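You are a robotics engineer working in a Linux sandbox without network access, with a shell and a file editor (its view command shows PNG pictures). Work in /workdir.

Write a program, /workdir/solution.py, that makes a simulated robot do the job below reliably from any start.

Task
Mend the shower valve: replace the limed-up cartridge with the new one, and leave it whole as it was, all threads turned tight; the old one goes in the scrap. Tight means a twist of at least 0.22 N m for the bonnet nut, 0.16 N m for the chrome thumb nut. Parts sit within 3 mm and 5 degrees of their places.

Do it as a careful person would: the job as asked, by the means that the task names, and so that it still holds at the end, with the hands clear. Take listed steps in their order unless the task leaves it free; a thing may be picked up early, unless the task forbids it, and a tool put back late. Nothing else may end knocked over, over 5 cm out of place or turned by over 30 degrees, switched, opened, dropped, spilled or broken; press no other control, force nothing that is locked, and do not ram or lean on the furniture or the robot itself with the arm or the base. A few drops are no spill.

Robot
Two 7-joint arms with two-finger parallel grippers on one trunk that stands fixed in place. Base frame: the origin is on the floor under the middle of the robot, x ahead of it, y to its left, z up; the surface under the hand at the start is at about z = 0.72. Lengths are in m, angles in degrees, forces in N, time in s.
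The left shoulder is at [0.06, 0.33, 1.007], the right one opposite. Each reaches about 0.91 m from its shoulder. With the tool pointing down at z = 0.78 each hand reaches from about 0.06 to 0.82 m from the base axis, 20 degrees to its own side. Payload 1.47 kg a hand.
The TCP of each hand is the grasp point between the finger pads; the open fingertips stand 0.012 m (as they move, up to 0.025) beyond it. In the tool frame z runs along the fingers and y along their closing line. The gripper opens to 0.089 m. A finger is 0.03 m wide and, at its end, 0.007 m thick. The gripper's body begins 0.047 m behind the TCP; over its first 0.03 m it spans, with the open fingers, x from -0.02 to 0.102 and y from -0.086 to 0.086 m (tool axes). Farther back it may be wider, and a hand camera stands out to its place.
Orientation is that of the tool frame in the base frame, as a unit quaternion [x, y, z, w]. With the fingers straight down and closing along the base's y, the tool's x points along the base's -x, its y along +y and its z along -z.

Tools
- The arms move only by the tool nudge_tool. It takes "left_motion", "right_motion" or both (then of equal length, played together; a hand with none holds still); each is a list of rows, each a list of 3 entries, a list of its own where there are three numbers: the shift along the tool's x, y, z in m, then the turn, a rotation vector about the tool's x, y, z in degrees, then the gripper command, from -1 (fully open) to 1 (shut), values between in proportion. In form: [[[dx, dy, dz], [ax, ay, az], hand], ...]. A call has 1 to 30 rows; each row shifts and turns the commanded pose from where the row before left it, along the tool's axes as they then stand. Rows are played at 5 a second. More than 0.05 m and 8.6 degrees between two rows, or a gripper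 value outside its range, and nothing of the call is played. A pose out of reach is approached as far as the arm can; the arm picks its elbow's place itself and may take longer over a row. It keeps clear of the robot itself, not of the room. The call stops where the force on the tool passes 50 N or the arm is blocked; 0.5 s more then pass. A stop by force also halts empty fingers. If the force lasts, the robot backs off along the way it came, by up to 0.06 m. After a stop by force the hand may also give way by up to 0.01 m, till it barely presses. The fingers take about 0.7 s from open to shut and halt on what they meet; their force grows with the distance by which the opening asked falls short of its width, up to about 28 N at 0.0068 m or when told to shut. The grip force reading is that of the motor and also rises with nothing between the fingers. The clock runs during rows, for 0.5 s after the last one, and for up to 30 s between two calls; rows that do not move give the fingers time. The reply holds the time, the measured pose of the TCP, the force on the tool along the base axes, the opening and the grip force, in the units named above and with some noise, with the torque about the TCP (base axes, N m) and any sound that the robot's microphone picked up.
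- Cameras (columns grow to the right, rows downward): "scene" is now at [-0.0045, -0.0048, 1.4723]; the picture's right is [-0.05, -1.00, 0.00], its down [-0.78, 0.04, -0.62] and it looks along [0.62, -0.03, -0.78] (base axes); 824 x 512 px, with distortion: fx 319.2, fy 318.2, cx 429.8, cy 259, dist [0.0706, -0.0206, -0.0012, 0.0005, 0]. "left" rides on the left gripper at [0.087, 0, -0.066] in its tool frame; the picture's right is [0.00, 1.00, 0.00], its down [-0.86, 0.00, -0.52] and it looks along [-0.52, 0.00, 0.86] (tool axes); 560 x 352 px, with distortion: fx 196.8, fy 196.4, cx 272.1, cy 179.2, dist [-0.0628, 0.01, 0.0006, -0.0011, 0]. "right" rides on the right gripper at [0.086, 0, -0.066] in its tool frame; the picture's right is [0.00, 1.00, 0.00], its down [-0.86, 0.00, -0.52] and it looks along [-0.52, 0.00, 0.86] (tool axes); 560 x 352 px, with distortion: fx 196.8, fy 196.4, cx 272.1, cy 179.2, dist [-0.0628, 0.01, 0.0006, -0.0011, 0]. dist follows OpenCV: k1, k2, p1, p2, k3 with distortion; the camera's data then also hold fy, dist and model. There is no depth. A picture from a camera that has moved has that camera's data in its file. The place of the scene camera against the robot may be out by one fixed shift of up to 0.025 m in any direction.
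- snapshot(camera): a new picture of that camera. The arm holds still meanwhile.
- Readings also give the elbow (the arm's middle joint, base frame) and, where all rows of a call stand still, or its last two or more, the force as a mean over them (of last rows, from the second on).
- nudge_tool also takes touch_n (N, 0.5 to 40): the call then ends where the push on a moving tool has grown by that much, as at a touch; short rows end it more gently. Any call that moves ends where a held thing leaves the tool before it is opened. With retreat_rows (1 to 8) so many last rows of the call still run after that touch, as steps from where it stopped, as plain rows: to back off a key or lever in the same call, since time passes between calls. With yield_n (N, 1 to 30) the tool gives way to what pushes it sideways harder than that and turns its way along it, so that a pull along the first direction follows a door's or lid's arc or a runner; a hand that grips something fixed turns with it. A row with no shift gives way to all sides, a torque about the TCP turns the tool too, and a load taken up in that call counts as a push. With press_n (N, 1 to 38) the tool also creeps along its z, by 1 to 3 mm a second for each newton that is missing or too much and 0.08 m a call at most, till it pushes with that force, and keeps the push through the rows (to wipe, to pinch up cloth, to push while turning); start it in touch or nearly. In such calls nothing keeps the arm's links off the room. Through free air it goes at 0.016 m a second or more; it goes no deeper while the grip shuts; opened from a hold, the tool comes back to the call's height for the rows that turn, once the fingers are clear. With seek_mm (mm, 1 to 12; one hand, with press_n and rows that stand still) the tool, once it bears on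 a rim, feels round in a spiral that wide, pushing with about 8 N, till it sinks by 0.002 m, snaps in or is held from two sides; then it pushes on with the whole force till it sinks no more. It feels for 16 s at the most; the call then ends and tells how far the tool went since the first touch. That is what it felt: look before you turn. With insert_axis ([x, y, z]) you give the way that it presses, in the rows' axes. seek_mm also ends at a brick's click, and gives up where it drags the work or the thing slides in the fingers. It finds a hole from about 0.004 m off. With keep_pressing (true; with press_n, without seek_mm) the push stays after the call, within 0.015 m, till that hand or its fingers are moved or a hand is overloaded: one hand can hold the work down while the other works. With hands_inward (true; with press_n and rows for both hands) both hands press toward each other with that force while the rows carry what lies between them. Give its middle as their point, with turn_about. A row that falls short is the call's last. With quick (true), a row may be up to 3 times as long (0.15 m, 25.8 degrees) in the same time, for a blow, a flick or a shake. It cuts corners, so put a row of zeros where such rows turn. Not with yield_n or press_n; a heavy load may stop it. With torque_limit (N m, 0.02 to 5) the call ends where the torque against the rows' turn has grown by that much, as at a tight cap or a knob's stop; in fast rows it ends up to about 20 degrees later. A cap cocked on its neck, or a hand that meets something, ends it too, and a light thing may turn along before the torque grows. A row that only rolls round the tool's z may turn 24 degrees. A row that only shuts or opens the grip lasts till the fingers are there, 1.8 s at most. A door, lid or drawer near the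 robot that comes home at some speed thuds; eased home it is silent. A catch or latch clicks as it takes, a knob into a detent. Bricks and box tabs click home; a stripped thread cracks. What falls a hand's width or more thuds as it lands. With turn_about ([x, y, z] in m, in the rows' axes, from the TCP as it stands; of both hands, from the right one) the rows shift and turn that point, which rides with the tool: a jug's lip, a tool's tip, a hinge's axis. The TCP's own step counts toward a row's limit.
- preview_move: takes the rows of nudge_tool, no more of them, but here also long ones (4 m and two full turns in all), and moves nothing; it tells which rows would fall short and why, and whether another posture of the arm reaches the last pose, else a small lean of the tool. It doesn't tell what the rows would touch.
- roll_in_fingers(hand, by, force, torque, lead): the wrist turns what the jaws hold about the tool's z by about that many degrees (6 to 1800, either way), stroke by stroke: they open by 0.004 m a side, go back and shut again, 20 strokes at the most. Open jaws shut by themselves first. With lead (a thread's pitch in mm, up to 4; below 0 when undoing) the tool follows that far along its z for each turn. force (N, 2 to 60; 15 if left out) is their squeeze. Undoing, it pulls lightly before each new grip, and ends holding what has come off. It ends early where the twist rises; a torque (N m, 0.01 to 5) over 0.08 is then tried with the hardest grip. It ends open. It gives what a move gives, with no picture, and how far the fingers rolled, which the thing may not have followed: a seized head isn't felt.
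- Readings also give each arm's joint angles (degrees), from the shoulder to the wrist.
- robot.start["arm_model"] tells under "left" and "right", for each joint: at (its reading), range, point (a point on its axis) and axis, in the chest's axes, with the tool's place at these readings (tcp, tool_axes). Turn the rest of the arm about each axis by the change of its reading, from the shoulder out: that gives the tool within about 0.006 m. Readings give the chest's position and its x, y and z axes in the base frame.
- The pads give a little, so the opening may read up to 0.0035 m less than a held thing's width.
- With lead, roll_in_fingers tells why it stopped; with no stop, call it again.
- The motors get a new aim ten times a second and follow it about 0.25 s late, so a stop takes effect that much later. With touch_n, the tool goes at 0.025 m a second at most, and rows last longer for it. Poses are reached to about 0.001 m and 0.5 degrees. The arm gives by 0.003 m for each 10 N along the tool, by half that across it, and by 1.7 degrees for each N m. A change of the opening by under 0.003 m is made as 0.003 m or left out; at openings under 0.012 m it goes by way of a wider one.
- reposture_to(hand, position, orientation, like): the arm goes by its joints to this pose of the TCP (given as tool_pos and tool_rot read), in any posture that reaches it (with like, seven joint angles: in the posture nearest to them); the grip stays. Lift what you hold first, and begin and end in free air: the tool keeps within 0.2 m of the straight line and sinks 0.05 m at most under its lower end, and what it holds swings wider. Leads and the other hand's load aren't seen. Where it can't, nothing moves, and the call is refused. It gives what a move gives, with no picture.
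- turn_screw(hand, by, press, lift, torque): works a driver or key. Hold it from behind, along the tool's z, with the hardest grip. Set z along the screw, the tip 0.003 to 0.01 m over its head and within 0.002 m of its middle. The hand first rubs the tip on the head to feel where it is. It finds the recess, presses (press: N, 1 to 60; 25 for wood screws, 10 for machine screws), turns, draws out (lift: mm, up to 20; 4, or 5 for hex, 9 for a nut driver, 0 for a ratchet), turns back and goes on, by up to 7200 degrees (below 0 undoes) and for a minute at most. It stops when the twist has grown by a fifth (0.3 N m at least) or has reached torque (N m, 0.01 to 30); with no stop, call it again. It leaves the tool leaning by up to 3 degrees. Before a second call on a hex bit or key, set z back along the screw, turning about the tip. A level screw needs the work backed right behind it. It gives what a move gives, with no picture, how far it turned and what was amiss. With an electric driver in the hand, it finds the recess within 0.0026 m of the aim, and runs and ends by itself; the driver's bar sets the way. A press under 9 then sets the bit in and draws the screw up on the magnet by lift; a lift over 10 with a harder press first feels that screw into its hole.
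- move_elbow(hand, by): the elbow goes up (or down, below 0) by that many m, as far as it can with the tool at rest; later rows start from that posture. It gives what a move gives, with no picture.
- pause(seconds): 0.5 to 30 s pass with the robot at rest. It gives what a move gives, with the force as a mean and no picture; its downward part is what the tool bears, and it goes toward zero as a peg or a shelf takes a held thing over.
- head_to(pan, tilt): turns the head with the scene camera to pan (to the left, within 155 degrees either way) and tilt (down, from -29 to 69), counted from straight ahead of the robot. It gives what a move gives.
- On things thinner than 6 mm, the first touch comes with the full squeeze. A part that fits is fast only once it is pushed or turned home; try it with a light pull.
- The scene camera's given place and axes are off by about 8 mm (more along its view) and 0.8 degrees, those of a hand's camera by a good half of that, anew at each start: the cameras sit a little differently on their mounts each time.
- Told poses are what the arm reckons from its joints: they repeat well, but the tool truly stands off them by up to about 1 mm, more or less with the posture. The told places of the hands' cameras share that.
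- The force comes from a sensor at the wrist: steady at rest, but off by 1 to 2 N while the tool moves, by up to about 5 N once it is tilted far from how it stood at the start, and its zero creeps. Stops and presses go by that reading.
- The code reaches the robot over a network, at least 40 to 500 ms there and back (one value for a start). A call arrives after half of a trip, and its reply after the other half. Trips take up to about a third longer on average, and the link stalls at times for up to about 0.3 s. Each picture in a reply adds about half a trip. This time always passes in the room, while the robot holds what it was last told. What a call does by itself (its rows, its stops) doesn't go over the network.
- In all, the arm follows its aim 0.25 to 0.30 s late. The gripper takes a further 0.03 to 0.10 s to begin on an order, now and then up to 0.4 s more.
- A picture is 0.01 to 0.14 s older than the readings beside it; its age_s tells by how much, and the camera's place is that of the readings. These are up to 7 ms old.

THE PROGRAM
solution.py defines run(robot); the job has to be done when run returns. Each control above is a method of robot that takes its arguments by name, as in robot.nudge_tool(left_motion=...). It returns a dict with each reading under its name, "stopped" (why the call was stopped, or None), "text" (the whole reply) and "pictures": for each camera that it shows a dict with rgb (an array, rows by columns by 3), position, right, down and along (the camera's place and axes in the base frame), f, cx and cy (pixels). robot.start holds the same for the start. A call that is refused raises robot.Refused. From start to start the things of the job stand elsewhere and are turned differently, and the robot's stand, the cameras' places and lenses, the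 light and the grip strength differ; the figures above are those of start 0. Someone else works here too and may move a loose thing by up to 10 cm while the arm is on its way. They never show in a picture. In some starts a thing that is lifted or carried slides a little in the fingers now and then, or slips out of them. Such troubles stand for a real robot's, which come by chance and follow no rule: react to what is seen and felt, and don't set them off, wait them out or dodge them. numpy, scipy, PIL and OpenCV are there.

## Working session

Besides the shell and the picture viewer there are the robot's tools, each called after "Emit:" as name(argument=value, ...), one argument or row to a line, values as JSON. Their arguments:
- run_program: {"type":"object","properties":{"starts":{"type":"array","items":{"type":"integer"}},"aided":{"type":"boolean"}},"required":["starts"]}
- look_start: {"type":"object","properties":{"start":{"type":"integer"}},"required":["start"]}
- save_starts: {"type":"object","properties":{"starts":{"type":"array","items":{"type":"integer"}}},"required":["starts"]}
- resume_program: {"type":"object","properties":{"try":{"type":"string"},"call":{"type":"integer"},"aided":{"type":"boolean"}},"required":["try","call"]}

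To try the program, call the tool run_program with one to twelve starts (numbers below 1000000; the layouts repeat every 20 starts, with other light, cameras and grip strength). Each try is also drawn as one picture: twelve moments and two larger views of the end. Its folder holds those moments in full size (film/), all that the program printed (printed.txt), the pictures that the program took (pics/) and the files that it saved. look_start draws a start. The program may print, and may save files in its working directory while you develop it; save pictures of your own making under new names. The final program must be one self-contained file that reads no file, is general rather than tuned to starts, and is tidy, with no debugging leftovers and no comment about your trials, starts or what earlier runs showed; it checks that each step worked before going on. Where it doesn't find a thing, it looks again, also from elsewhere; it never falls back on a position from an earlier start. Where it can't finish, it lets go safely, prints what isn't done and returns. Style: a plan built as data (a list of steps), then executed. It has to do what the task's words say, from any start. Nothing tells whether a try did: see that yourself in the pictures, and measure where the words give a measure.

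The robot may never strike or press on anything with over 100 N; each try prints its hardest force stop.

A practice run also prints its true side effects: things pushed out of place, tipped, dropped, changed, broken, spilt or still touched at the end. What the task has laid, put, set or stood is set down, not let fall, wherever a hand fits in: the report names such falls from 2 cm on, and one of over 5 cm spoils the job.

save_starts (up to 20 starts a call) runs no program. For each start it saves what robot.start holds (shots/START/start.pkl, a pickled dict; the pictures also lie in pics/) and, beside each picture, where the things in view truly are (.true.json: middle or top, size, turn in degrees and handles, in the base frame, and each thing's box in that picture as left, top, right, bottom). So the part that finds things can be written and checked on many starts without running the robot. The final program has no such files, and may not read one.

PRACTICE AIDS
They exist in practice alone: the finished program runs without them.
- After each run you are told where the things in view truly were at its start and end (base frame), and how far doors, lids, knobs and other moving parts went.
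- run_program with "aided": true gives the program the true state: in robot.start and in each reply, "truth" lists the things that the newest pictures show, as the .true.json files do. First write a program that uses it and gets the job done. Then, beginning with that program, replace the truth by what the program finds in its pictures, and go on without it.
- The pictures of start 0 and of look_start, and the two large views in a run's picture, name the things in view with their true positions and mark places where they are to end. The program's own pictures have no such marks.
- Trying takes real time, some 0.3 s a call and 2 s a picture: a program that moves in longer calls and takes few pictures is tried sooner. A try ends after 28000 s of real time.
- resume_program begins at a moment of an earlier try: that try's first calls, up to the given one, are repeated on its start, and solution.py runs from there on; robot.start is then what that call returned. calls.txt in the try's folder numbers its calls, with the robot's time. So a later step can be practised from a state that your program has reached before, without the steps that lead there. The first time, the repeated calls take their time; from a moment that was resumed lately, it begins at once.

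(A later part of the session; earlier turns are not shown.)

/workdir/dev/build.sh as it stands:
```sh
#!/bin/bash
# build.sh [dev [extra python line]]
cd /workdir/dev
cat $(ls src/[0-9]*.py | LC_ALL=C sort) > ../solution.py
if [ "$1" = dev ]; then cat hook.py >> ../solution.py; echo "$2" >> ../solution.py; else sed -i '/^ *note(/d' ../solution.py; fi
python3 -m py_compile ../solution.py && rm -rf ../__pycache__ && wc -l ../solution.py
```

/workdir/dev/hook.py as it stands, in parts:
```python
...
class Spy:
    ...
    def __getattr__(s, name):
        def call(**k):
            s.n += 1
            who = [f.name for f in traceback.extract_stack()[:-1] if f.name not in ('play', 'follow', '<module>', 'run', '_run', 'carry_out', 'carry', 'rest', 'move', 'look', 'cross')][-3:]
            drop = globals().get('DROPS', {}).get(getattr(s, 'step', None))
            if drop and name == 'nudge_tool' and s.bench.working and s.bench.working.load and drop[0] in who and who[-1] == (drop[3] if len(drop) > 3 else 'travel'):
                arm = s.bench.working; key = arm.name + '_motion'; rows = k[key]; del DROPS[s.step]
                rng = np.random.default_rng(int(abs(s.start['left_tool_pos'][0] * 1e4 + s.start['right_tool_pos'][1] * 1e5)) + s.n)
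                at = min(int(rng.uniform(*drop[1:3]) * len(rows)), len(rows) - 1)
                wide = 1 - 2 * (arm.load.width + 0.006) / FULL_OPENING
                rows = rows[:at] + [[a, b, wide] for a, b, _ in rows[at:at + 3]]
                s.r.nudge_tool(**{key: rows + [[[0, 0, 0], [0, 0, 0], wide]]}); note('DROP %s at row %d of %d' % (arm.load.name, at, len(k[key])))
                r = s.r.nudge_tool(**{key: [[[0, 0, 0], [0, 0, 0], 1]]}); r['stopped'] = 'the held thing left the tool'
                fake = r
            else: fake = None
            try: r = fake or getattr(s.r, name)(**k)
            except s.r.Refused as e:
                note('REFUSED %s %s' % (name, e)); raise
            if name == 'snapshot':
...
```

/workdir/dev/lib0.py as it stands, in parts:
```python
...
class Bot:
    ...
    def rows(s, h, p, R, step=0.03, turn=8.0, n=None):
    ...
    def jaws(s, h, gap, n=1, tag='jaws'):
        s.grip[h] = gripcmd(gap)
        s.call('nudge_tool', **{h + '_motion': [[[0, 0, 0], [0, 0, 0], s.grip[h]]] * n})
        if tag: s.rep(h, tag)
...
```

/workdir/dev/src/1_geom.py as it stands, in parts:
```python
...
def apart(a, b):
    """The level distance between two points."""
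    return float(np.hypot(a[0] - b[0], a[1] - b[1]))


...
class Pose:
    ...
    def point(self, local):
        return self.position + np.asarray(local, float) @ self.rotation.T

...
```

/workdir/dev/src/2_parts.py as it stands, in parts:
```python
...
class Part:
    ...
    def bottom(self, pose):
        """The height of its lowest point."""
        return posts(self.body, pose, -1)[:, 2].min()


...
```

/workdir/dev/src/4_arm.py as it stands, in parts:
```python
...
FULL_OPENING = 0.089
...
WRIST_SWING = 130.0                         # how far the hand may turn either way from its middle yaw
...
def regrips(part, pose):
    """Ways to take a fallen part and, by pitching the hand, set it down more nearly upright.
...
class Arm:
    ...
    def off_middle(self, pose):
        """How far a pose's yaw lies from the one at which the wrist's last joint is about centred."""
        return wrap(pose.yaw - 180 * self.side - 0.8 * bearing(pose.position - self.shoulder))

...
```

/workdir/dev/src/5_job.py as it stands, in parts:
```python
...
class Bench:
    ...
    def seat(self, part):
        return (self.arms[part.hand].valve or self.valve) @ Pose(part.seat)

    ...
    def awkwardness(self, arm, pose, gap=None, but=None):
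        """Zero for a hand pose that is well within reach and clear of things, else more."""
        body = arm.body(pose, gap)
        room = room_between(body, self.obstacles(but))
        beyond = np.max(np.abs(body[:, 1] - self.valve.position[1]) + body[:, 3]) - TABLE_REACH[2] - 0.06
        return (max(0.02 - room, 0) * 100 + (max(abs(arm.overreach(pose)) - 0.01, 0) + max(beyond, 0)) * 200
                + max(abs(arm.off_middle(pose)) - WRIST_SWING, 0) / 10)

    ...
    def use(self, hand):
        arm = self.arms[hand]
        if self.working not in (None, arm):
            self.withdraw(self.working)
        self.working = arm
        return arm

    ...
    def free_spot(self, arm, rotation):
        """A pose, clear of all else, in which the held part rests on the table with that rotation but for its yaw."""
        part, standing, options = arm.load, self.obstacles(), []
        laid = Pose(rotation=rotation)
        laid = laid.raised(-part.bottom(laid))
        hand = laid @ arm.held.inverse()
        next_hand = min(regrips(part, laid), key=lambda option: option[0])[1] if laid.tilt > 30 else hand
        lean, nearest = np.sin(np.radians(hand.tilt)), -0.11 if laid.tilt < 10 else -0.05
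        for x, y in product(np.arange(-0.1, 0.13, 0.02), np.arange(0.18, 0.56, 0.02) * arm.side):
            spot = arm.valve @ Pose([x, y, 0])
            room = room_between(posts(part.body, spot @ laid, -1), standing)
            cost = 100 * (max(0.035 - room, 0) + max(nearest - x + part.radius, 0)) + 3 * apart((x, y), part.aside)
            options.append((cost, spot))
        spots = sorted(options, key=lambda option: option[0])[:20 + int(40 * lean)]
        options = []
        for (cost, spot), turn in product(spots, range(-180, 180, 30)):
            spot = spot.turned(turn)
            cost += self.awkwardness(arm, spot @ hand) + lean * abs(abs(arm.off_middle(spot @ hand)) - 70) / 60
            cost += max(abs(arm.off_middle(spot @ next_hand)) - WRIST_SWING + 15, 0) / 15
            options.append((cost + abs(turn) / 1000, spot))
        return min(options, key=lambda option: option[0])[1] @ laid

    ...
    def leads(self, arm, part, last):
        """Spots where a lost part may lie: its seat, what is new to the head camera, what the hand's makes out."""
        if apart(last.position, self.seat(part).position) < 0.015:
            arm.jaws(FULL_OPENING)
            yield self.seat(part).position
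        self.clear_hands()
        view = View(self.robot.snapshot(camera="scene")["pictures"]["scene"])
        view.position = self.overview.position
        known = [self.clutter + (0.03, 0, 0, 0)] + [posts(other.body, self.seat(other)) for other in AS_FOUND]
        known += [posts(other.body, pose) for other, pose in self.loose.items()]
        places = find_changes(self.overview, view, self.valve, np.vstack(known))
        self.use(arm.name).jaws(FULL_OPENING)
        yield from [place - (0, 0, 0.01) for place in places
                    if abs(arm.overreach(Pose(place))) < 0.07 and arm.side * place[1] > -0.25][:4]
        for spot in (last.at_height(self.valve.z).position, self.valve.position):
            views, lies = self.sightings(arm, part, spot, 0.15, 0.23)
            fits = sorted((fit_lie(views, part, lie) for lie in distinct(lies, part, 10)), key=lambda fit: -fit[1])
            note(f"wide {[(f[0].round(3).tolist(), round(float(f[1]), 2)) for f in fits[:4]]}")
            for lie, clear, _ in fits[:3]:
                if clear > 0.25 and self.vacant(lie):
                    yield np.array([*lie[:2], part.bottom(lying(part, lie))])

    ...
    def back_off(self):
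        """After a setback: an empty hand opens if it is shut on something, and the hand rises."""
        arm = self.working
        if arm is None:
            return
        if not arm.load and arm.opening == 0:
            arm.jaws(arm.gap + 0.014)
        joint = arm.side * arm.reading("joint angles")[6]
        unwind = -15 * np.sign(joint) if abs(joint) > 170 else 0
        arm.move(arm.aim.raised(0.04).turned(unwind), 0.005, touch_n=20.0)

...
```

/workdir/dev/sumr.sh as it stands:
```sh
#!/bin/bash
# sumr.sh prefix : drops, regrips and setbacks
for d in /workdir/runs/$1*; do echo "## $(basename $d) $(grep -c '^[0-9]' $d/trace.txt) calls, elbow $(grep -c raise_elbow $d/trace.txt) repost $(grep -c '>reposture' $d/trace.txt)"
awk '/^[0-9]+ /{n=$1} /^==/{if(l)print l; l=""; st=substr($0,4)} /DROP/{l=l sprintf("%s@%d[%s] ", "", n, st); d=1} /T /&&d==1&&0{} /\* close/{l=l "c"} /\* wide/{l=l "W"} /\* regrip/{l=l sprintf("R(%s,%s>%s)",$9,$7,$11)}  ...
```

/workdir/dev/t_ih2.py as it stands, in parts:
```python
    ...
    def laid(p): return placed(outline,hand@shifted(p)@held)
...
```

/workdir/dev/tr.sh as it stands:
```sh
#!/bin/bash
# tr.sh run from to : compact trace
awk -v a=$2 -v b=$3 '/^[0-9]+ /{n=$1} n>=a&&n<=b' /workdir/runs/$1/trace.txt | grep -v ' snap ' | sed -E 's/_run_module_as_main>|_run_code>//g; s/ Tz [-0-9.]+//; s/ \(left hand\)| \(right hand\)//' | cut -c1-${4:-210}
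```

```bash
cd /workdir/dev; ./tr.sh 029_start1 522 540 200 | cut -c1-170; ./tr.sh 029_start1 630 646 200 | cut -c1-170
```

```text
522 t1999 r fit>insert>travel p 0.5750 -0.0098 0.8757 e -0.0 -0.1 -169.2 F 0.0 -0.3 -0.2 g 0.0248 28 j7 25 
        T chrome thumb nut 0.575 -0.010 0.856 y86 t0
        T chrome thumb nut 0.533 0.550 0.727 y-75 t0
      * in hand [ 0.0002 -0.0004 -0.    ] seen 0.81
      * held [ 0.0004  0.     -0.0265] pitch 0.0
524 t2000 r fit>insert>settle p 0.5747 -0.0098 0.8508 e 0.1 -0.2 -169.2 F 0.1 -0.2 -0.2 g 0.0248 28 j7 26 
        T chrome thumb nut 0.574 -0.010 0.831 y86 t0
525 t2002 r fit>insert>settle p 0.5752 -0.0098 0.8508 e -0.0 -0.2 -169.2 F 0.3 -0.1 -0.2 g 0.0248 28 j7 26 
      * DROP right thumb nut at row 0 of 11
526 t2004 r fit>insert>feel p 0.5754 -0.0100 0.8462 e -0.0 -0.2 -169.2 F 0.3 0.3 0.0 g 0.0248 28 j7 26 
        T chrome thumb nut 0.575 -0.010 0.820 y86 t0
      * in hand [-0.0001 -0.0061  0.    ] seen 0.74
      * held [ 0.0004  0.     -0.0326] pitch 0.0
528 t2006 r fit>screw_down>jaws p 0.5754 -0.0100 0.8461 e -0.0 -0.2 -169.2 F 0.3 -0.1 -0.2 g 0.0360 0 j7 26 
529 t2007 r fit>screw_down>settle p 0.5754 -0.0099 0.8404 e 0.1 0.3 -169.2 F 0.5 0.1 0.2 g 0.0360 0 j7 26 
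530 t2071 r fit>screw_down>roll p 0.5752 -0.0101 0.8382 e 0.3 0.4 30.4 F 0.1 -0.4 -0.3 g 0.0376 0 j7 172 fingers rolled: 1060.0 | strokes: 7
        T chrome thumb nut 0.575 -0.010 0.818 y106 t0
531 t2072 r fit>screw_down>jaws p 0.5752 -0.0101 0.8382 e 0.3 0.4 30.4 F 0.1 -0.4 -0.4 g 0.0347 0 j7 172 
        T chrome thumb nut 0.533 0.550 0.727 y-75 t0
532 t2073 r fit>screw_down>settle p 0.5752 -0.0102 0.8371 e 0.1 -0.0 30.4 F 0.1 -0.5 0.1 g 0.0347 0 j7 172 
533 t2134 r fit>screw_down>roll p 0.5748 -0.0104 0.8342 e 0.4 -0.3 30.3 F -0.2 -0.3 -0.2 g 0.0376 0 j7 172 fingers rolled: 900.0 | strokes: 6
        T chrome thumb nut 0.575 -0.010 0.815 y-73 t0
534 t2135 r fit>screw_down>jaws p 0.5748 -0.0105 0.8342 e 0.4 -0.2 30.3 F -0.2 -0.3 -0.1 g 0.0376 0 j7 172 
535 t2136 r fit>screw_down>settle p 0.5748 -0.0104 0.8342 e 0.0 0.0 30.3 F -0.1 -0.4 -0.3 g 0.0376 0 j7 172 
536 t2171 r fit>screw_down>roll p 0.5743 -0.0112 0.8335 e 0.2 -0.7 -129.6 F 0.2 -0.1 -0.2 g 0.0373 0 j7 -12 fingers rolled: 207.0 | strokes: 4 | stopped: the twist at the
        T chrome thumb nut 0.575 -0.010 0.814 y81 t0
537 t2172 r fit>screw_down>jaws p 0.5743 -0.0111 0.8335 e 0.2 -0.7 -129.6 F 0.1 -0.1 -0.2 g 0.0373 0 j7 -12 
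538 t2173 r fit>screw_down>settle p 0.5752 -0.0103 0.8335 e 0.1 -0.0 -129.6 F -0.2 -0.5 -0.5 g 0.0373 0 j7 -12 
539 t2174 r fit>tighten p 0.5750 -0.0101 0.8340 e 0.1 -0.1 -142.1 F 0.1 -0.2 0.0 g 0.0373 0 j7 -1 
540 t2175 r fit>tighten>settle p 0.5750 -0.0101 0.8340 e 0.1 -0.1 -142.1 F -0.1 -0.2 -0.1 g 0.0373 0 j7 -1 
630 t2486 l fit>insert>settle p 0.5739 0.0504 0.8877 e -0.1 2.0 150.5 F 0.4 -0.6 -1.6 g 0.0439 28 j7 3 
        T shower handle 0.554 0.050 0.876 y-90 t2
631 t2487 l fit>insert>settle p 0.5745 0.0496 0.8873 e -0.0 1.9 150.5 F 0.1 -0.4 -2.3 g 0.0439 28 j7 3 
632 t2488 l fit>insert>settle p 0.5746 0.0497 0.8878 e -0.1 2.0 150.5 F -0.1 -0.4 -2.2 g 0.0439 28 j7 3 
      * DROP handle at row 4 of 20
633 t2492 l fit>insert>feel p 0.5757 0.0503 0.8777 e -0.0 1.9 150.5 F 0.1 -0.4 -0.8 g 0.0439 28 j7 3 
        T shower handle 0.556 0.049 0.850 y-89 t0
      * in hand [ 3.0000e-04 -1.5300e-02 -2.5309e+00] seen 0.83
      * held [ 0.0003  0.     -0.0413] pitch -2.5
635 t2494 l fit>release>jaws p 0.5757 0.0503 0.8777 e -0.0 1.9 150.5 F 0.2 -0.3 -0.5 g 0.0580 0 j7 3 
636 t2496 l fit>release p 0.5752 0.0507 0.8990 e -0.0 1.9 150.5 F 0.0 -0.3 -0.5 g 0.0580 0 j7 2 
637 t2497 l fit>standing_proud p 0.5755 0.0505 0.9086 e -0.0 1.9 150.5 F 0.3 -0.2 -0.4 g 0.0580 0 j7 2 
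638 t2498 l fit>standing_proud>jaws p 0.5756 0.0506 0.9085 e -0.0 1.9 150.5 F -0.1 -0.3 -0.7 g 0.0239 0 j7 2 
639 t2499 l fit>standing_proud p 0.5747 0.0497 0.9084 e -0.1 -0.0 150.5 F 0.2 -0.4 -0.6 g 0.0239 0 j7 3 
640 t2503 l fit>standing_proud>feel p 0.5749 0.0493 0.8907 e -0.1 0.1 150.5 F -0.2 -0.2 0.2 g 0.0239 0 j7 3 stopped in row 15: touch
641 t2504 l fit>standing_proud p 0.5754 0.0504 0.9110 e 0.1 -0.2 150.5 F 0.3 -0.2 -0.9 g 0.0239 0 j7 2 
      * proud 0.0
642 t2506 l fit>travel p 0.5272 0.0780 0.9455 e 0.1 -0.2 150.5 F 0.3 -0.4 -0.5 g 0.0239 0 j7 1 
      * handle yaw 0.8215962123586817
== take the hands clear
644 t2512 l clear_hands>withdraw p 0.3303 0.4218 1.0494 e 0.1 0.2 120.1 F 0.2 -0.1 -0.6 g 0.0239 0 j7 -67 
645 t2513 l clear_hands>withdraw>raise_elbow p 0.3308 0.4214 1.0493 e 0.2 0.1 120.1 F 0.1 -0.3 -0.5 g 0.0239 0 j7 -74 left hand out of reach, approached as far as the arm
      * posture off [-2.  0.  1.  0.  1. -0. -1.]
      * PRINT The valve is mended.
      * valve left [0.5752 0.0498 0.7204] 0.11 mount [ 0.0029 -0.0015  0.0049  0.0015 -0.0068 -0.0025]
      * valve right [0.5748 0.0498 0.7203] 0.20 mount [-0.0036 -0.      0.0073  0.001  -0.0093  0.0029]
      * cpu 104
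```

```bash
cd /workdir/dev; sed -n 192,199p ../runs/029_start1/trace.txt | cut -c1-140;  grep -m3 'T limed' <(sed -n '192,$p' ../runs/029_start1/trace.txt); python3 - <<'E'
def sub(f,a,b,n=1):
    s=open(f).read(); assert s.count(a)>=1,(f,a); assert n!=1 or s.count(a)==1,(f,a,s.count(a)); open(f,'w').write(s.replace(a,b))
J='src/5_job.py'
sub(J,'''        """Spots where a lost part may lie: its seat, what is new to the head camera, what the hand's makes out."""
        if apart(last.position, self.seat(part).position) < 0.015:
            arm.jaws(FULL_OPENING)
            yield self.seat(part).position
''','''        """Spots where a lost part may lie: where it was, what is new to the head camera, what the hand's sees."""
        arm.jaws(FULL_OPENING)
        if apart(last.position, self.seat(part).position) < 0.015:
            yield self.seat(part).position
        elif part.bottom(last) < self.valve.z + 0.02:
            yield np.array([*last.point(part.middle)[:2], self.valve.z])
''')
sub(J,'''        self.use(arm.name).jaws(FULL_OPENING)
''','''        self.use(arm.name)
''')
sub(J,'''        if arm is None:
            return
''','''        if arm is None:
            return
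        arm.aim = arm.pose
''')
sub(J,'''        next_hand = min(regrips(part, laid), key=lambda option: option[0])[1] if laid.tilt > 30 else hand
''','''        regrip = min(regrips(part, laid), key=lambda option: option[0], default=None) if laid.tilt > 30 else None
''')
sub(J,'''[:20 + int(40 * lean)]''','''[:60 if regrip or lean > 0.3 else 20]''')
sub(J,'''            cost += max(abs(arm.off_middle(spot @ next_hand)) - WRIST_SWING + 15, 0) / 15
''','''            if regrip:
                cost += self.awkwardness(arm, spot @ regrip[1]) + abs(arm.off_middle(spot @ regrip[1])) / 150
''')
sub('hook.py',"rows = rows[:at] + [[a, b, wide] for a, b, _ in rows[at:at + 3]]","at = min(at, 26); rows = rows[:at] + [[a, b, wide] for a, b, _ in rows[at:at + 3]]")
E
./tr.sh 029_start1 146 290 230 | grep '\* \(close\|regrip\)\|lay_down>feel' | cut -c1-120
```

```text
144 t814 l lift_off>grip>settle p 0.5750 0.0496 0.8512 e 0.1 0.2 89.9 F -0.2 0.3 -0.7 Tz 0.00 g 0.0265 0 j7 -51 
145 t815 l lift_off>grip>jaws p 0.5750 0.0496 0.8511 e 0.1 0.2 89.9 F 0.4 0.0 -0.9 Tz 0.01 g 0.0101 27 j7 -51 
146 t818 l lift_off>lift_clear>feel p 0.5747 0.0501 0.9055 e 0.1 0.2 89.9 F 0.3 0.1 -1.8 Tz -0.01 g 0.0101 28 j7 -53 
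      * DROP old cartridge at row 10 of 26
147 t823 l _run_code>scrap>travel p 0.6458 0.2188 0.9054 e 0.1 -0.1 164.9 F 0.1 0.0 -0.6 Tz 0.00 g 0.0000 22 j7 -1 
        T shower valve leaflet 0.822 -0.011 0.853 y-93 t0
      * PRINT put the old cartridge in the scrap: the old cartridge slipped out of the fingers
148 t824 l _run_code>back_off>jaws p 0.6458 0.2188 0.9054 e 0.1 -0.1 164.9 F 0.1 0.0 -0.6 Tz 0.00 g 0.0140 0 j7 -1 
        T limed-up cartridge 0.688 0.161 0.739 y-100 t90
        T limed-up cartridge 0.688 0.163 0.739 y-100 t90
        T limed-up cartridge 0.688 0.163 0.754 y-100 t90
      * close [0.6611, 0.1678, 0.7373, 350.4815, 90.822, -0.0] 0.67
      * close [0.6606, 0.168, 0.7376, 349.5885, 91.7647, 0.0] 0.61
      * regrip 4.21 awk 1.80 tilt 16 width 0.035 end 18.0
175 t906 l turn_up>lay_down>feel p 0.5446 0.6231 0.7636 e 0.0 18.0 -59.6 F -0.5 0.1 -1.4 g 0.0360 28 j7 84 
176 t910 l turn_up>lay_down>feel p 0.5445 0.6232 0.7513 e 0.0 18.0 -59.6 F -0.3 0.2 -0.6 g 0.0360 28 j7 84 stopped in ro
      * close [0.5396, 0.6274, 0.7381, 118.68, 91.3249, 0.0] 0.59
      * close [0.5396, 0.6279, 0.738, 120.5486, 92.4559, -0.0] 0.59
      * regrip 4.10 awk 0.00 tilt 0 width 0.035 end -2.0
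205 t993 l turn_up>lay_down>feel p 0.6940 0.2694 0.7636 e 0.0 -1.6 -90.2 F -0.3 0.2 -1.7 g 0.0344 28 j7 84 
206 t996 l turn_up>lay_down>feel p 0.6940 0.2695 0.7535 e 0.1 -1.7 -90.2 F 0.1 0.1 -0.6 g 0.0344 28 j7 84 stopped in row
      * close [0.6983, 0.2675, 0.7377, 269.2744, 93.2154, 0.0] 0.67
      * close [0.6982, 0.2674, 0.7375, 269.5345, 92.4461, -0.0] 0.57
      * regrip 4.15 awk 0.00 tilt 8 width 0.035 end -10.0
235 t1076 l turn_up>lay_down>feel p 0.6747 0.2544 0.7622 e -0.1 -10.1 -90.0 F -0.1 -0.3 -1.5 g 0.0344 28 j7 71 
236 t1080 l turn_up>lay_down>feel p 0.6746 0.2541 0.7520 e -0.1 -10.1 -90.0 F -0.2 -0.1 -0.8 g 0.0344 27 j7 71 stopped i
      * close [0.6525, 0.25, 0.7377, 270.491, 92.77, -0.0] 0.69
      * close [0.6524, 0.2498, 0.7371, 270.4303, 92.0794, -0.0] 0.62
      * regrip 2.49 awk 1.20 tilt 8 width 0.035 end 68.0
264 t1168 l turn_up>lay_down>feel p 0.6715 0.2371 0.7604 e -0.4 67.8 119.6 F 0.0 -0.7 -1.8 g 0.0389 28 j7 -150 
265 t1172 l turn_up>lay_down>feel p 0.6715 0.2363 0.7493 e -0.4 67.8 119.6 F 0.3 -0.7 -0.7 g 0.0389 28 j7 -150 stopped i
      * close [0.6219, 0.1717, 0.7567, 272.0436, 78.9252, -0.0] 0.40
      * close [0.6729, 0.2355, 0.7412, 5.3112, -0.0002, 0.0] 0.49
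```

```bash
cd /workdir/dev; python3 - <<'E'
def sub(f,a,b,n=1):
    s=open(f).read(); assert s.count(a)>=1,(f,a); assert n!=1 or s.count(a)==1,(f,a,s.count(a)); open(f,'w').write(s.replace(a,b))
J='src/5_job.py'
sub(J,'''        laid = Pose(rotation=rotation)
''','''        laid = Pose(rotation=rotation) @ Pose([0, 0, -part.height / 2])
''')
E
./build.sh dev; sed -n '/def free_spot/,/def put_aside/p' src/5_job.py
```

```text
1780 ../solution.py
    def free_spot(self, arm, rotation):
        """A pose, clear of all else, in which the held part rests on the table with that rotation but for its yaw."""
        part, standing, options = arm.load, self.obstacles(), []
        laid = Pose(rotation=rotation) @ Pose([0, 0, -part.height / 2])
        laid = laid.raised(-part.bottom(laid))
        hand = laid @ arm.held.inverse()
        regrip = min(regrips(part, laid), key=lambda option: option[0], default=None) if laid.tilt > 30 else None
        lean, nearest = np.sin(np.radians(hand.tilt)), -0.11 if laid.tilt < 10 else -0.05
        for x, y in product(np.arange(-0.1, 0.13, 0.02), np.arange(0.18, 0.56, 0.02) * arm.side):
            spot = arm.valve @ Pose([x, y, 0])
            room = room_between(posts(part.body, spot @ laid, -1), standing)
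            cost = 100 * (max(0.035 - room, 0) + max(nearest - x + part.radius, 0)) + 3 * apart((x, y), part.aside)
            options.append((cost, spot))
        spots = sorted(options, key=lambda option: option[0])[:60 if regrip or lean > 0.3 else 20]
        options = []
        for (cost, spot), turn in product(spots, range(-180, 180, 30)):
            spot = spot.turned(turn)
            cost += self.awkwardness(arm, spot @ hand) + lean * abs(abs(arm.off_middle(spot @ hand)) - 70) / 60
            if regrip:
                cost += self.awkwardness(arm, spot @ regrip[1]) + abs(arm.off_middle(spot @ regrip[1])) / 150
            options.append((cost + abs(turn) / 1000, spot))
        return min(options, key=lambda option: option[0])[1] @ laid

    def put_aside(self, arm):
```

Emit:
run_program(
  starts=[2,3,24,33,36,47,11,12,15,16,17,18],
  aided=true,
)

```text
start 2: the program ran to its end; ended at 1603 s after 404 calls; force stops 0; side effects: none; picture: runs/030_start2/film.png
truly, at the start (base frame, m): new cartridge middle [0.513, -0.296, 0.77], turned 123.0 degrees; face plate middle [0.575, -0.1, 0.814], turned -90.0 degrees; stop ring middle [0.575, -0.1, 0.83], turned -90.0 degrees; shower handle middle [0.555, -0.1, 0.85], turned -90.0 degrees; chrome thumb nut middle [0.575, -0.04, 0.814], turned -90.0 degrees; chrome thumb nut middle [0.575, -0.16, 0.814], turned -90.0 degrees; scrap top [0.735, 0.26, 0.724], turned -90.0 degrees
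truly, at the end (base frame, m): face plate middle [0.575, -0.1, 0.814], turned -90.0 degrees; shower handle middle [0.555, -0.101, 0.85], turned -90.0 degrees; chrome thumb nut middle [0.575, -0.04, 0.814], turned -10.0 degrees; chrome thumb nut middle [0.575, -0.16, 0.814], turned 80.0 degrees; limed-up cartridge middle [0.735, 0.257, 0.774], turned 60.0 degrees; scrap top [0.735, 0.26, 0.724], turned -90.0 degrees
fit the new cartridge: the new cartridge slipped out of the fingers
The valve is mended.

start 3: the program ran to its end; ended at 1670 s after 438 calls; force stops 0; side effects: none; picture: runs/030_start3/film.png
truly, at the start (base frame, m): new cartridge middle [0.738, -0.179, 0.77], turned -118.0 degrees; face plate middle [0.575, -0.05, 0.814], turned -90.0 degrees; shower handle middle [0.555, -0.05, 0.85], turned -90.0 degrees; chrome thumb nut middle [0.575, 0.01, 0.814], turned -90.0 degrees; chrome thumb nut middle [0.575, -0.11, 0.814], turned -90.0 degrees; scrap top [0.735, 0.31, 0.724], turned -90.0 degrees
truly, at the end (base frame, m): face plate middle [0.576, -0.05, 0.814], turned -90.0 degrees; shower handle middle [0.555, -0.05, 0.85], turned -90.0 degrees; chrome thumb nut middle [0.575, 0.01, 0.814], turned -6.0 degrees; chrome thumb nut middle [0.575, -0.11, 0.814], turned -67.0 degrees; limed-up cartridge middle [0.737, 0.306, 0.774], turned 60.0 degrees; scrap top [0.735, 0.31, 0.724], turned -90.0 degrees
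fit the face plate: the face plate would not go onto its seat
fit the face plate: the face plate slipped out of the fingers
The valve is mended.

start 24: the program ran to its end; ended at 1599 s after 366 calls; force stops 0; side effects: none; picture: runs/030_start24/film.png
truly, at the start (base frame, m): new cartridge middle [0.465, -0.406, 0.77], turned 159.0 degrees; face plate middle [0.375, 0.0, 0.814], turned -90.0 degrees; shower handle middle [0.355, 0.0, 0.85], turned -90.0 degrees; chrome thumb nut middle [0.375, 0.06, 0.814], turned -90.0 degrees; chrome thumb nut middle [0.375, -0.06, 0.814], turned -90.0 degrees; scrap top [0.535, 0.36, 0.724], turned -90.0 degrees; scrap tray middle [0.535, 0.36, 0.735], turned -90.0 degrees; shower valve leaflet middle [0.743, -0.035, 0.853], turned -91.0 degrees
truly, at the end (base frame, m): face plate middle [0.375, 0.0, 0.814], turned -90.0 degrees; shower handle middle [0.356, 0.0, 0.85], turned -90.0 degrees; chrome thumb nut middle [0.375, 0.06, 0.814], turned 6.0 degrees; chrome thumb nut middle [0.375, -0.06, 0.814], turned -73.0 degrees; limed-up cartridge middle [0.536, 0.356, 0.774], turned 60.0 degrees; scrap top [0.535, 0.36, 0.724], turned -90.0 degrees; scrap tray middle [0.535, 0.36, 0.735], turned -90.0 degrees
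The valve is mended.

start 33: the program ran to its end; ended at 1861 s after 476 calls; force stops 0; side effects: none; picture: runs/030_start33/film.png
truly, at the start (base frame, m): new cartridge middle [0.505, -0.249, 0.77], turned 100.0 degrees; face plate middle [0.425, 0.0, 0.814], turned -90.0 degrees; shower handle middle [0.405, 0.0, 0.85], turned -90.0 degrees; chrome thumb nut middle [0.425, 0.06, 0.814], turned -90.0 degrees; chrome thumb nut middle [0.425, -0.06, 0.814], turned -90.0 degrees; scrap top [0.585, 0.36, 0.724], turned -90.0 degrees; shower valve leaflet middle [0.706, -0.044, 0.853], turned -71.0 degrees; scrap tray middle [0.585, 0.36, 0.735], turned -90.0 degrees
truly, at the end (base frame, m): face plate middle [0.425, 0.0, 0.814], turned -90.0 degrees; shower handle middle [0.406, 0.0, 0.85], turned -89.0 degrees; chrome thumb nut middle [0.425, 0.06, 0.814], turned -4.0 degrees; chrome thumb nut middle [0.425, -0.06, 0.814], turned -49.0 degrees; limed-up cartridge middle [0.587, 0.356, 0.774], turned 60.0 degrees; scrap top [0.585, 0.36, 0.724], turned -90.0 degrees; scrap tray middle [0.585, 0.36, 0.735], turned -90.0 degrees
put the old cartridge in the scrap: the old cartridge slipped out of the fingers
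screw on the left thumb nut: the left thumb nut slipped out of the fingers
The valve is mended.

start 36: the program ran to its end; ended at 1535 s after 376 calls; force stops 0; side effects: none; picture: runs/030_start36/film.png
truly, at the start (base frame, m): new cartridge middle [0.602, -0.245, 0.77], turned -75.0 degrees; face plate middle [0.475, 0.0, 0.814], turned -90.0 degrees; shower handle middle [0.455, 0.0, 0.85], turned -90.0 degrees; chrome thumb nut middle [0.475, 0.06, 0.814], turned -90.0 degrees; chrome thumb nut middle [0.475, -0.06, 0.814], turned -90.0 degrees; scrap top [0.635, 0.36, 0.724], turned -90.0 degrees; scrap tray middle [0.635, 0.36, 0.735], turned -90.0 degrees
truly, at the end (base frame, m): face plate middle [0.476, 0.0, 0.814], turned -90.0 degrees; shower handle middle [0.454, -0.001, 0.85], turned -87.0 degrees; chrome thumb nut middle [0.475, 0.06, 0.814], turned -26.0 degrees; chrome thumb nut middle [0.475, -0.06, 0.814], turned -75.0 degrees; limed-up cartridge middle [0.636, 0.356, 0.774], turned 60.0 degrees; scrap top [0.635, 0.36, 0.724], turned -90.0 degrees; scrap tray middle [0.635, 0.36, 0.735], turned -90.0 degrees
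The valve is mended.

start 47: the program ran to its end; ended at 1594 s after 399 calls; force stops 0; side effects: none; picture: runs/030_start47/film.png
truly, at the start (base frame, m): new cartridge middle [0.717, -0.307, 0.77], turned 133.0 degrees; face plate middle [0.525, -0.1, 0.814], turned -90.0 degrees; shower handle middle [0.505, -0.1, 0.85], turned -90.0 degrees; chrome thumb nut middle [0.525, -0.04, 0.814], turned -90.0 degrees; chrome thumb nut middle [0.525, -0.16, 0.814], turned -90.0 degrees; scrap top [0.685, 0.26, 0.724], turned -90.0 degrees
truly, at the end (base frame, m): face plate middle [0.526, -0.101, 0.814], turned -90.0 degrees; shower handle middle [0.505, -0.101, 0.85], turned -90.0 degrees; chrome thumb nut middle [0.525, -0.04, 0.814], turned -11.0 degrees; chrome thumb nut middle [0.525, -0.16, 0.814], turned -70.0 degrees; limed-up cartridge middle [0.686, 0.258, 0.774], turned 60.0 degrees; scrap top [0.685, 0.26, 0.724], turned -90.0 degrees
fit the face plate: the fingers did not close on the face plate
The valve is mended.

start 11: the program ran to its end; ended at 1992 s after 487 calls; force stops 0; side effects: none; picture: runs/030_start11/film.png
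truly, at the start (base frame, m): new cartridge middle [0.462, -0.355, 0.77], turned 125.0 degrees; face plate middle [0.475, 0.0, 0.814], turned -90.0 degrees; stop ring middle [0.475, 0.0, 0.83], turned -90.0 degrees; shower handle middle [0.455, 0.0, 0.85], turned -90.0 degrees; chrome thumb nut middle [0.475, 0.06, 0.814], turned -90.0 degrees; chrome thumb nut middle [0.475, -0.06, 0.814], turned -90.0 degrees; scrap top [0.635, 0.36, 0.724], turned -90.0 degrees; shower valve leaflet middle [0.719, -0.103, 0.853], turned -104.0 degrees; scrap tray middle [0.635, 0.36, 0.735], turned -90.0 degrees
truly, at the end (base frame, m): face plate middle [0.475, -0.001, 0.814], turned -90.0 degrees; shower handle middle [0.455, -0.001, 0.85], turned -89.0 degrees; chrome thumb nut middle [0.475, 0.06, 0.814], turned -8.0 degrees; chrome thumb nut middle [0.475, -0.06, 0.814], turned 64.0 degrees; limed-up cartridge middle [0.636, 0.356, 0.774], turned 60.0 degrees; scrap top [0.635, 0.36, 0.724], turned -90.0 degrees; scrap tray middle [0.635, 0.36, 0.735], turned -90.0 degrees
undo the right thumb nut: the right thumb nut slipped out of the fingers
undo the right thumb nut: the fingers did not close on the right thumb nut
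undo the right thumb nut: the fingers met something on their way down to the right thumb nut
undo the right thumb nut: the right thumb nut slipped out of the fingers
The valve is mended.

start 12: the program ran to its end; ended at 2294 s after 552 calls; force stops 0; side effects: none; picture: runs/030_start12/film.png
truly, at the start (base frame, m): new cartridge middle [0.54, -0.183, 0.77], turned 29.0 degrees; face plate middle [0.475, 0.0, 0.814], turned -90.0 degrees; stop ring middle [0.475, 0.0, 0.83], turned -90.0 degrees; shower handle middle [0.455, 0.0, 0.85], turned -90.0 degrees; chrome thumb nut middle [0.475, 0.06, 0.814], turned -90.0 degrees; chrome thumb nut middle [0.475, -0.06, 0.814], turned -90.0 degrees; scrap top [0.635, 0.36, 0.724], turned -90.0 degrees; scrap tray middle [0.635, 0.36, 0.735], turned -90.0 degrees; shower valve leaflet middle [0.849, -0.025, 0.853], turned -93.0 degrees
truly, at the end (base frame, m): face plate middle [0.475, 0.0, 0.814], turned -90.0 degrees; shower handle middle [0.455, -0.001, 0.85], turned -90.0 degrees; chrome thumb nut middle [0.475, 0.06, 0.814], turned 14.0 degrees; chrome thumb nut middle [0.475, -0.06, 0.814], turned 95.0 degrees; limed-up cartridge middle [0.636, 0.356, 0.774], turned 60.0 degrees; scrap top [0.635, 0.36, 0.724], turned -90.0 degrees; scrap tray middle [0.635, 0.36, 0.735], turned -90.0 degrees
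take off the stop ring: the stop ring slipped out of the fingers
undo the left thumb nut: the left thumb nut slipped out of the fingers
undo the right thumb nut: the right thumb nut slipped out of the fingers
undo the bonnet nut: the bonnet nut slipped out of the fingers
The valve is mended.

start 15: the program ran to its end; ended at 1706 s after 423 calls; force stops 0; side effects: none; picture: runs/030_start15/film.png
truly, at the start (base frame, m): new cartridge middle [0.496, -0.22, 0.77], turned -170.0 degrees; face plate middle [0.475, 0.05, 0.814], turned -90.0 degrees; shower handle middle [0.455, 0.05, 0.85], turned -90.0 degrees; chrome thumb nut middle [0.475, 0.11, 0.814], turned -90.0 degrees; chrome thumb nut middle [0.475, -0.01, 0.814], turned -90.0 degrees; scrap top [0.635, 0.41, 0.724], turned -90.0 degrees; scrap tray middle [0.635, 0.41, 0.735], turned -90.0 degrees
truly, at the end (base frame, m): face plate middle [0.476, 0.05, 0.814], turned -90.0 degrees; shower handle middle [0.455, 0.051, 0.85], turned -91.0 degrees; chrome thumb nut middle [0.475, 0.11, 0.814], turned -10.0 degrees; chrome thumb nut middle [0.475, -0.01, 0.814], turned 14.0 degrees; limed-up cartridge middle [0.637, 0.407, 0.774], turned 60.0 degrees; scrap top [0.635, 0.41, 0.724], turned -90.0 degrees; scrap tray middle [0.635, 0.41, 0.735], turned -90.0 degrees
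fit the new cartridge: the new cartridge would not go onto its seat
The valve is mended.

start 16: the program ran to its end; ended at 1521 s after 389 calls; force stops 0; side effects: none; picture: runs/030_start16/film.png
truly, at the start (base frame, m): new cartridge middle [0.602, -0.245, 0.77], turned -75.0 degrees; face plate middle [0.475, 0.0, 0.814], turned -90.0 degrees; shower handle middle [0.455, 0.0, 0.85], turned -90.0 degrees; chrome thumb nut middle [0.475, 0.06, 0.814], turned -90.0 degrees; chrome thumb nut middle [0.475, -0.06, 0.814], turned -90.0 degrees; scrap top [0.635, 0.36, 0.724], turned -90.0 degrees; scrap tray middle [0.635, 0.36, 0.735], turned -90.0 degrees
truly, at the end (base frame, m): face plate middle [0.476, 0.0, 0.814], turned -90.0 degrees; shower handle middle [0.455, 0.0, 0.85], turned -89.0 degrees; chrome thumb nut middle [0.475, 0.06, 0.814], turned -9.0 degrees; chrome thumb nut middle [0.475, -0.06, 0.814], turned 174.0 degrees; limed-up cartridge middle [0.636, 0.357, 0.774], turned 60.0 degrees; scrap top [0.635, 0.36, 0.724], turned -90.0 degrees; scrap tray middle [0.635, 0.36, 0.735], turned -90.0 degrees
screw on the right thumb nut: the fingers did not close on the right thumb nut
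The valve is mended.

start 17: the program ran to its end; ended at 1614 s after 389 calls; force stops 0; side effects: none; picture: runs/030_start17/film.png
truly, at the start (base frame, m): new cartridge middle [0.629, -0.412, 0.77], turned -142.0 degrees; face plate middle [0.525, 0.0, 0.814], turned -90.0 degrees; shower handle middle [0.505, 0.0, 0.85], turned -90.0 degrees; chrome thumb nut middle [0.525, 0.06, 0.814], turned -90.0 degrees; chrome thumb nut middle [0.525, -0.06, 0.814], turned -90.0 degrees; scrap top [0.685, 0.36, 0.724], turned -90.0 degrees
truly, at the end (base frame, m): face plate middle [0.525, 0.001, 0.814], turned -90.0 degrees; shower handle middle [0.506, 0.0, 0.85], turned -90.0 degrees; chrome thumb nut middle [0.525, 0.06, 0.814], turned -1.0 degrees; chrome thumb nut middle [0.525, -0.06, 0.814], turned -130.0 degrees; limed-up cartridge middle [0.685, 0.356, 0.774], turned 60.0 degrees; scrap top [0.685, 0.36, 0.724], turned -90.0 degrees
screw on the right thumb nut: the fingers did not close on the right thumb nut
The valve is mended.

start 18: the program ran to its end; ended at 1606 s after 366 calls; force stops 0; side effects: none; picture: runs/030_start18/film.png
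truly, at the start (base frame, m): new cartridge middle [0.583, -0.334, 0.77], turned -138.0 degrees; face plate middle [0.475, -0.05, 0.814], turned -90.0 degrees; stop ring middle [0.475, -0.05, 0.83], turned -90.0 degrees; shower handle middle [0.455, -0.05, 0.85], turned -90.0 degrees; chrome thumb nut middle [0.475, 0.01, 0.814], turned -90.0 degrees; chrome thumb nut middle [0.475, -0.11, 0.814], turned -90.0 degrees; scrap top [0.635, 0.31, 0.724], turned -90.0 degrees; scrap tray middle [0.635, 0.31, 0.735], turned -90.0 degrees
truly, at the end (base frame, m): face plate middle [0.476, -0.05, 0.814], turned -90.0 degrees; shower handle middle [0.455, -0.05, 0.85], turned -90.0 degrees; chrome thumb nut middle [0.475, 0.01, 0.814], turned -5.0 degrees; chrome thumb nut middle [0.475, -0.11, 0.814], turned -65.0 degrees; limed-up cartridge middle [0.636, 0.307, 0.774], turned 60.0 degrees; scrap top [0.635, 0.31, 0.724], turned -90.0 degrees
The valve is mended.
```

```bash
cd /workdir/dev; ./sumr.sh 030
```

```text
## 030_start11 487 calls, elbow 12 repost 1
 <slip> cR(0.024,12>68.0) <fingers did not close on the right thumb nut> cR(0.024,28>62.0) <fingers met something on their way down to the right thumb nut> cR(0.024,48>-28.0) <slip> cR(0.024,48>48.0)cR(0.024,8>68.0)cc
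## 030_start12 552 calls, elbow 35 repost 3
 <slip> c
 <slip> cccccWcR(0.024,8>68.0)cc
 <slip> cR(0.024,8>68.0)cc
 <slip> c
## 030_start15 423 calls, elbow 13 repost 0
 <new cartridge would not go onto its seat> 
## 030_start16 389 calls, elbow 11 repost 0
 <fingers did not close on the right thumb nut> 
## 030_start17 389 calls, elbow 13 repost 0
 <fingers did not close on the right thumb nut> 
## 030_start18 366 calls, elbow 10 repost 1
## 030_start2 404 calls, elbow 12 repost 0
 <slip> cc
## 030_start24 366 calls, elbow 10 repost 0
## 030_start3 438 calls, elbow 12 repost 0
 <face plate would not go onto its seat>  <slip> c
## 030_start33 476 calls, elbow 13 repost 0
 <slip> ccccccWcc
 <slip> c
## 030_start36 376 calls, elbow 11 repost 0
## 030_start47 399 calls, elbow 10 repost 0
 <fingers did not close on the face plate> 
```

```bash
cd /workdir/dev; cp -r src src_v4; sec(){ awk -v s="== $2" '$0==s{p=1;next} /^==/{p=0} p' ../runs/$1/trace.txt | grep -v ' snap \|posture' | sed -E 's/_run_module_as_main>|_run_code>//g; s/ \(left hand\)| \(right hand\)//; s/ j7 -?[0-9]+//' | cut -c1-${3:-190}; }; sec 030_start15 "fit the new cartridge" 230 | grep -v 'T [a-m]\|T s' | head -60
```

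```text
157 t808 l fit>use>withdraw p 0.3295 0.4190 1.0493 e 0.0 0.2 120.3 F 0.1 -0.7 -0.3 Tz 0.02 g 0.0241 0 
158 t809 l use>withdraw>raise_elbow p 0.3298 0.4187 1.0497 e 0.1 0.1 120.4 F 0.0 -0.6 -0.3 Tz 0.02 g 0.0241 0 left hand out of reach, approached as far as the arm can: row 1
159 t814 r locate>look_for>travel p 0.4927 -0.2927 0.8602 e 0.2 -0.0 -89.7 F 1.1 -0.3 -1.0 Tz 0.01 g 0.0380 0 
      * located new cartridge 0.4968 -0.2222 yaw -81.1
161 t815 r fit>grip>jaws p 0.4927 -0.2930 0.8602 e 0.3 -0.0 -89.7 F 1.0 -0.6 -1.1 Tz 0.01 g 0.0261 0 
162 t819 r fit>grip>travel p 0.4958 -0.2198 0.8704 e 0.2 0.2 -170.8 F 1.0 -0.5 -0.6 Tz 0.01 g 0.0261 0 
163 t823 r fit>grip>feel p 0.4959 -0.2199 0.8170 e 0.1 0.2 -170.7 F 1.1 -0.4 -0.5 Tz 0.01 g 0.0261 0 
164 t824 r fit>grip>settle p 0.4961 -0.2198 0.8161 e 0.1 0.2 -170.7 F 0.9 -0.4 -0.5 Tz 0.00 g 0.0261 0 
165 t825 r fit>grip>settle p 0.4961 -0.2210 0.8150 e 0.1 0.2 -170.7 F 1.0 -0.5 -0.6 Tz 0.01 g 0.0261 0 
166 t826 r fit>grip>settle p 0.4973 -0.2218 0.8164 e 0.2 0.2 -170.8 F 0.8 -0.8 -0.9 Tz 0.01 g 0.0261 0 
167 t827 r fit>grip>settle p 0.4970 -0.2229 0.8152 e 0.1 0.2 -170.7 F 0.9 -0.5 -0.8 Tz 0.01 g 0.0261 0 
168 t828 r fit>grip>jaws p 0.4969 -0.2228 0.8151 e 0.1 0.2 -170.7 F 1.1 -0.3 -0.7 Tz 0.01 g 0.0099 28 
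169 t833 r fit>insert>travel p 0.4726 0.0494 0.9249 e 0.4 0.2 -89.6 F 1.3 -0.7 -1.4 Tz 0.01 g 0.0099 28 
        T new cartridge 0.473 0.052 0.855 y-90 t2
      * in hand [ 0.001  -0.0278  0.    ] seen 0.51
      * held [ 0.0004  0.     -0.1228] pitch 0.0
171 t834 r fit>insert>settle p 0.4725 0.0488 0.9280 e 0.5 0.2 -89.7 F 1.0 -0.5 -1.4 Tz 0.01 g 0.0099 28 
        T new cartridge 0.473 0.052 0.858 y-90 t2
172 t835 r fit>insert>settle p 0.4748 0.0499 0.9283 e -0.1 0.2 -89.7 F 1.0 -0.4 -1.8 Tz 0.00 g 0.0099 28 
173 t839 r fit>insert>feel p 0.4749 0.0499 0.9060 e -0.1 0.2 -89.7 F 1.1 -1.1 -0.5 Tz 0.01 g 0.0099 28 stopped in row 17: touch
        T new cartridge 0.474 0.053 0.836 y-90 t2
      * in hand [ 0.0009 -0.0305 -0.0002] seen 0.59
      * held [ 0.0004  0.     -0.1255] pitch 0.0
175 t857 r fit>insert p 0.4754 0.0488 0.9037 e 0.3 0.3 -90.8 F 1.0 -0.9 5.9 Tz 0.02 g 0.0099 28 the right tool went since the first touch: [0.0005, -0.0013, -0.0022]
176 t859 r fit>insert>feel p 0.4756 0.0475 0.9032 e -0.1 0.1 -89.8 F 0.5 -1.2 -0.9 Tz 0.01 g 0.0099 28 stopped in row 4: touch
        T new cartridge 0.474 0.051 0.835 y-90 t1
177 t862 r fit>insert>feel p 0.4753 0.0467 0.9320 e 0.1 0.2 -89.8 F 1.1 -0.8 -1.6 Tz 0.00 g 0.0099 28 
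        T new cartridge 0.474 0.050 0.864 y-90 t1
      * in hand [ 0.0005 -0.0263  0.    ] seen 0.63
      * held [ 0.0004  0.     -0.1213] pitch 0.0
179 t863 r fit>insert>settle p 0.4745 0.0488 0.9276 e 0.2 -0.0 -87.0 F 0.9 -1.1 -1.7 Tz 0.01 g 0.0099 28 
        T new cartridge 0.473 0.052 0.860 y-87 t1
180 t864 r fit>insert>settle p 0.4751 0.0504 0.9269 e 0.1 -0.1 -87.0 F 1.3 -0.8 -1.8 Tz 0.01 g 0.0099 28 
181 t865 r fit>insert>settle p 0.4749 0.0502 0.9270 e 0.2 -0.1 -87.0 F 1.0 -0.7 -1.8 Tz 0.01 g 0.0099 27 
182 t870 r fit>insert>feel p 0.4746 0.0495 0.9039 e 0.2 -0.1 -87.0 F 1.3 -0.8 -0.6 Tz 0.01 g 0.0099 28 stopped in row 18: touch
        T new cartridge 0.473 0.052 0.836 y-87 t1
      * in hand [ 0.0004 -0.0256  0.0001] seen 0.62
      * held [ 0.0004  0.     -0.1206] pitch 0.0
184 t887 r fit>insert p 0.4752 0.0474 0.9018 e 0.3 -0.0 -85.1 F 0.1 -2.0 7.1 Tz 0.00 g 0.0099 28 the right tool went since the first touch: [0.0003, -0.0021, -0.0021]
        T new cartridge 0.474 0.051 0.835 y-85 t3
185 t889 r fit>insert>feel p 0.4754 0.0474 0.9017 e 0.1 0.1 -86.1 F 0.9 -1.1 -0.4 Tz 0.00 g 0.0099 28 stopped in row 4: touch
186 t892 r fit>insert>feel p 0.4750 0.0465 0.9262 e 0.1 0.1 -86.1 F 1.1 -0.6 -2.0 Tz 0.00 g 0.0099 28 
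        T new cartridge 0.473 0.050 0.860 y-86 t2
      * in hand [ 0.0003 -0.0235  0.    ] seen 0.52
      * held [ 0.0004  0.     -0.1185] pitch 0.0
188 t893 r fit>insert>settle p 0.4748 0.0493 0.9241 e 0.1 -0.4 -93.1 F 1.3 -0.9 -1.7 Tz 0.01 g 0.0099 28 
        T new cartridge 0.474 0.053 0.858 y-93 t2
189 t894 r fit>insert>settle p 0.4748 0.0490 0.9240 e 0.1 -0.4 -93.0 F 1.0 -0.9 -1.9 Tz 0.01 g 0.0099 28 
190 t895 r fit>insert>settle p 0.4748 0.0501 0.9236 e 0.1 -0.4 -93.1 F 1.0 -0.6 -1.6 Tz 0.01 g 0.0099 28 
191 t899 r fit>insert>feel p 0.4750 0.0498 0.9018 e 0.1 -0.4 -93.1 F 1.1 -0.6 -1.4 Tz 0.00 g 0.0099 28 stopped in row 18: touch
        T new cartridge 0.473 0.053 0.836 y-93 t1
      * in hand [ 0.0004 -0.0237  0.    ] seen 0.59
      * held [ 0.0004  0.     -0.1187] pitch 0.0
193 t917 r fit>insert p 0.4748 0.0481 0.9002 e 0.4 0.2 -91.5 F 0.5 -0.9 6.0 Tz -0.02 g 0.0099 28 the right tool went since the first touch: [-0.0003, -0.0018, -0.0017]
        T new cartridge 0.474 0.052 0.835 y-91 t3
194 t919 r fit>insert>feel p 0.4750 0.0477 0.9002 e 0.2 0.0 -92.3 F 0.9 -0.8 -0.5 Tz 0.01 g 0.0099 28 stopped in row 4: touch
195 t921 r fit>insert>feel p 0.4751 0.0462 0.9244 e 0.2 0.1 -92.4 F 1.3 -0.5 -1.8 Tz 0.00 g 0.0099 27 
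        T new cartridge 0.474 0.050 0.860 y-92 t3
196 t924 r back_off p 0.4745 0.0462 0.9643 e 0.2 0.1 -92.3 F 1.0 -0.6 -1.7 Tz 0.00 g 0.0099 28 
        T new cartridge 0.474 0.050 0.899 y-92 t3
```

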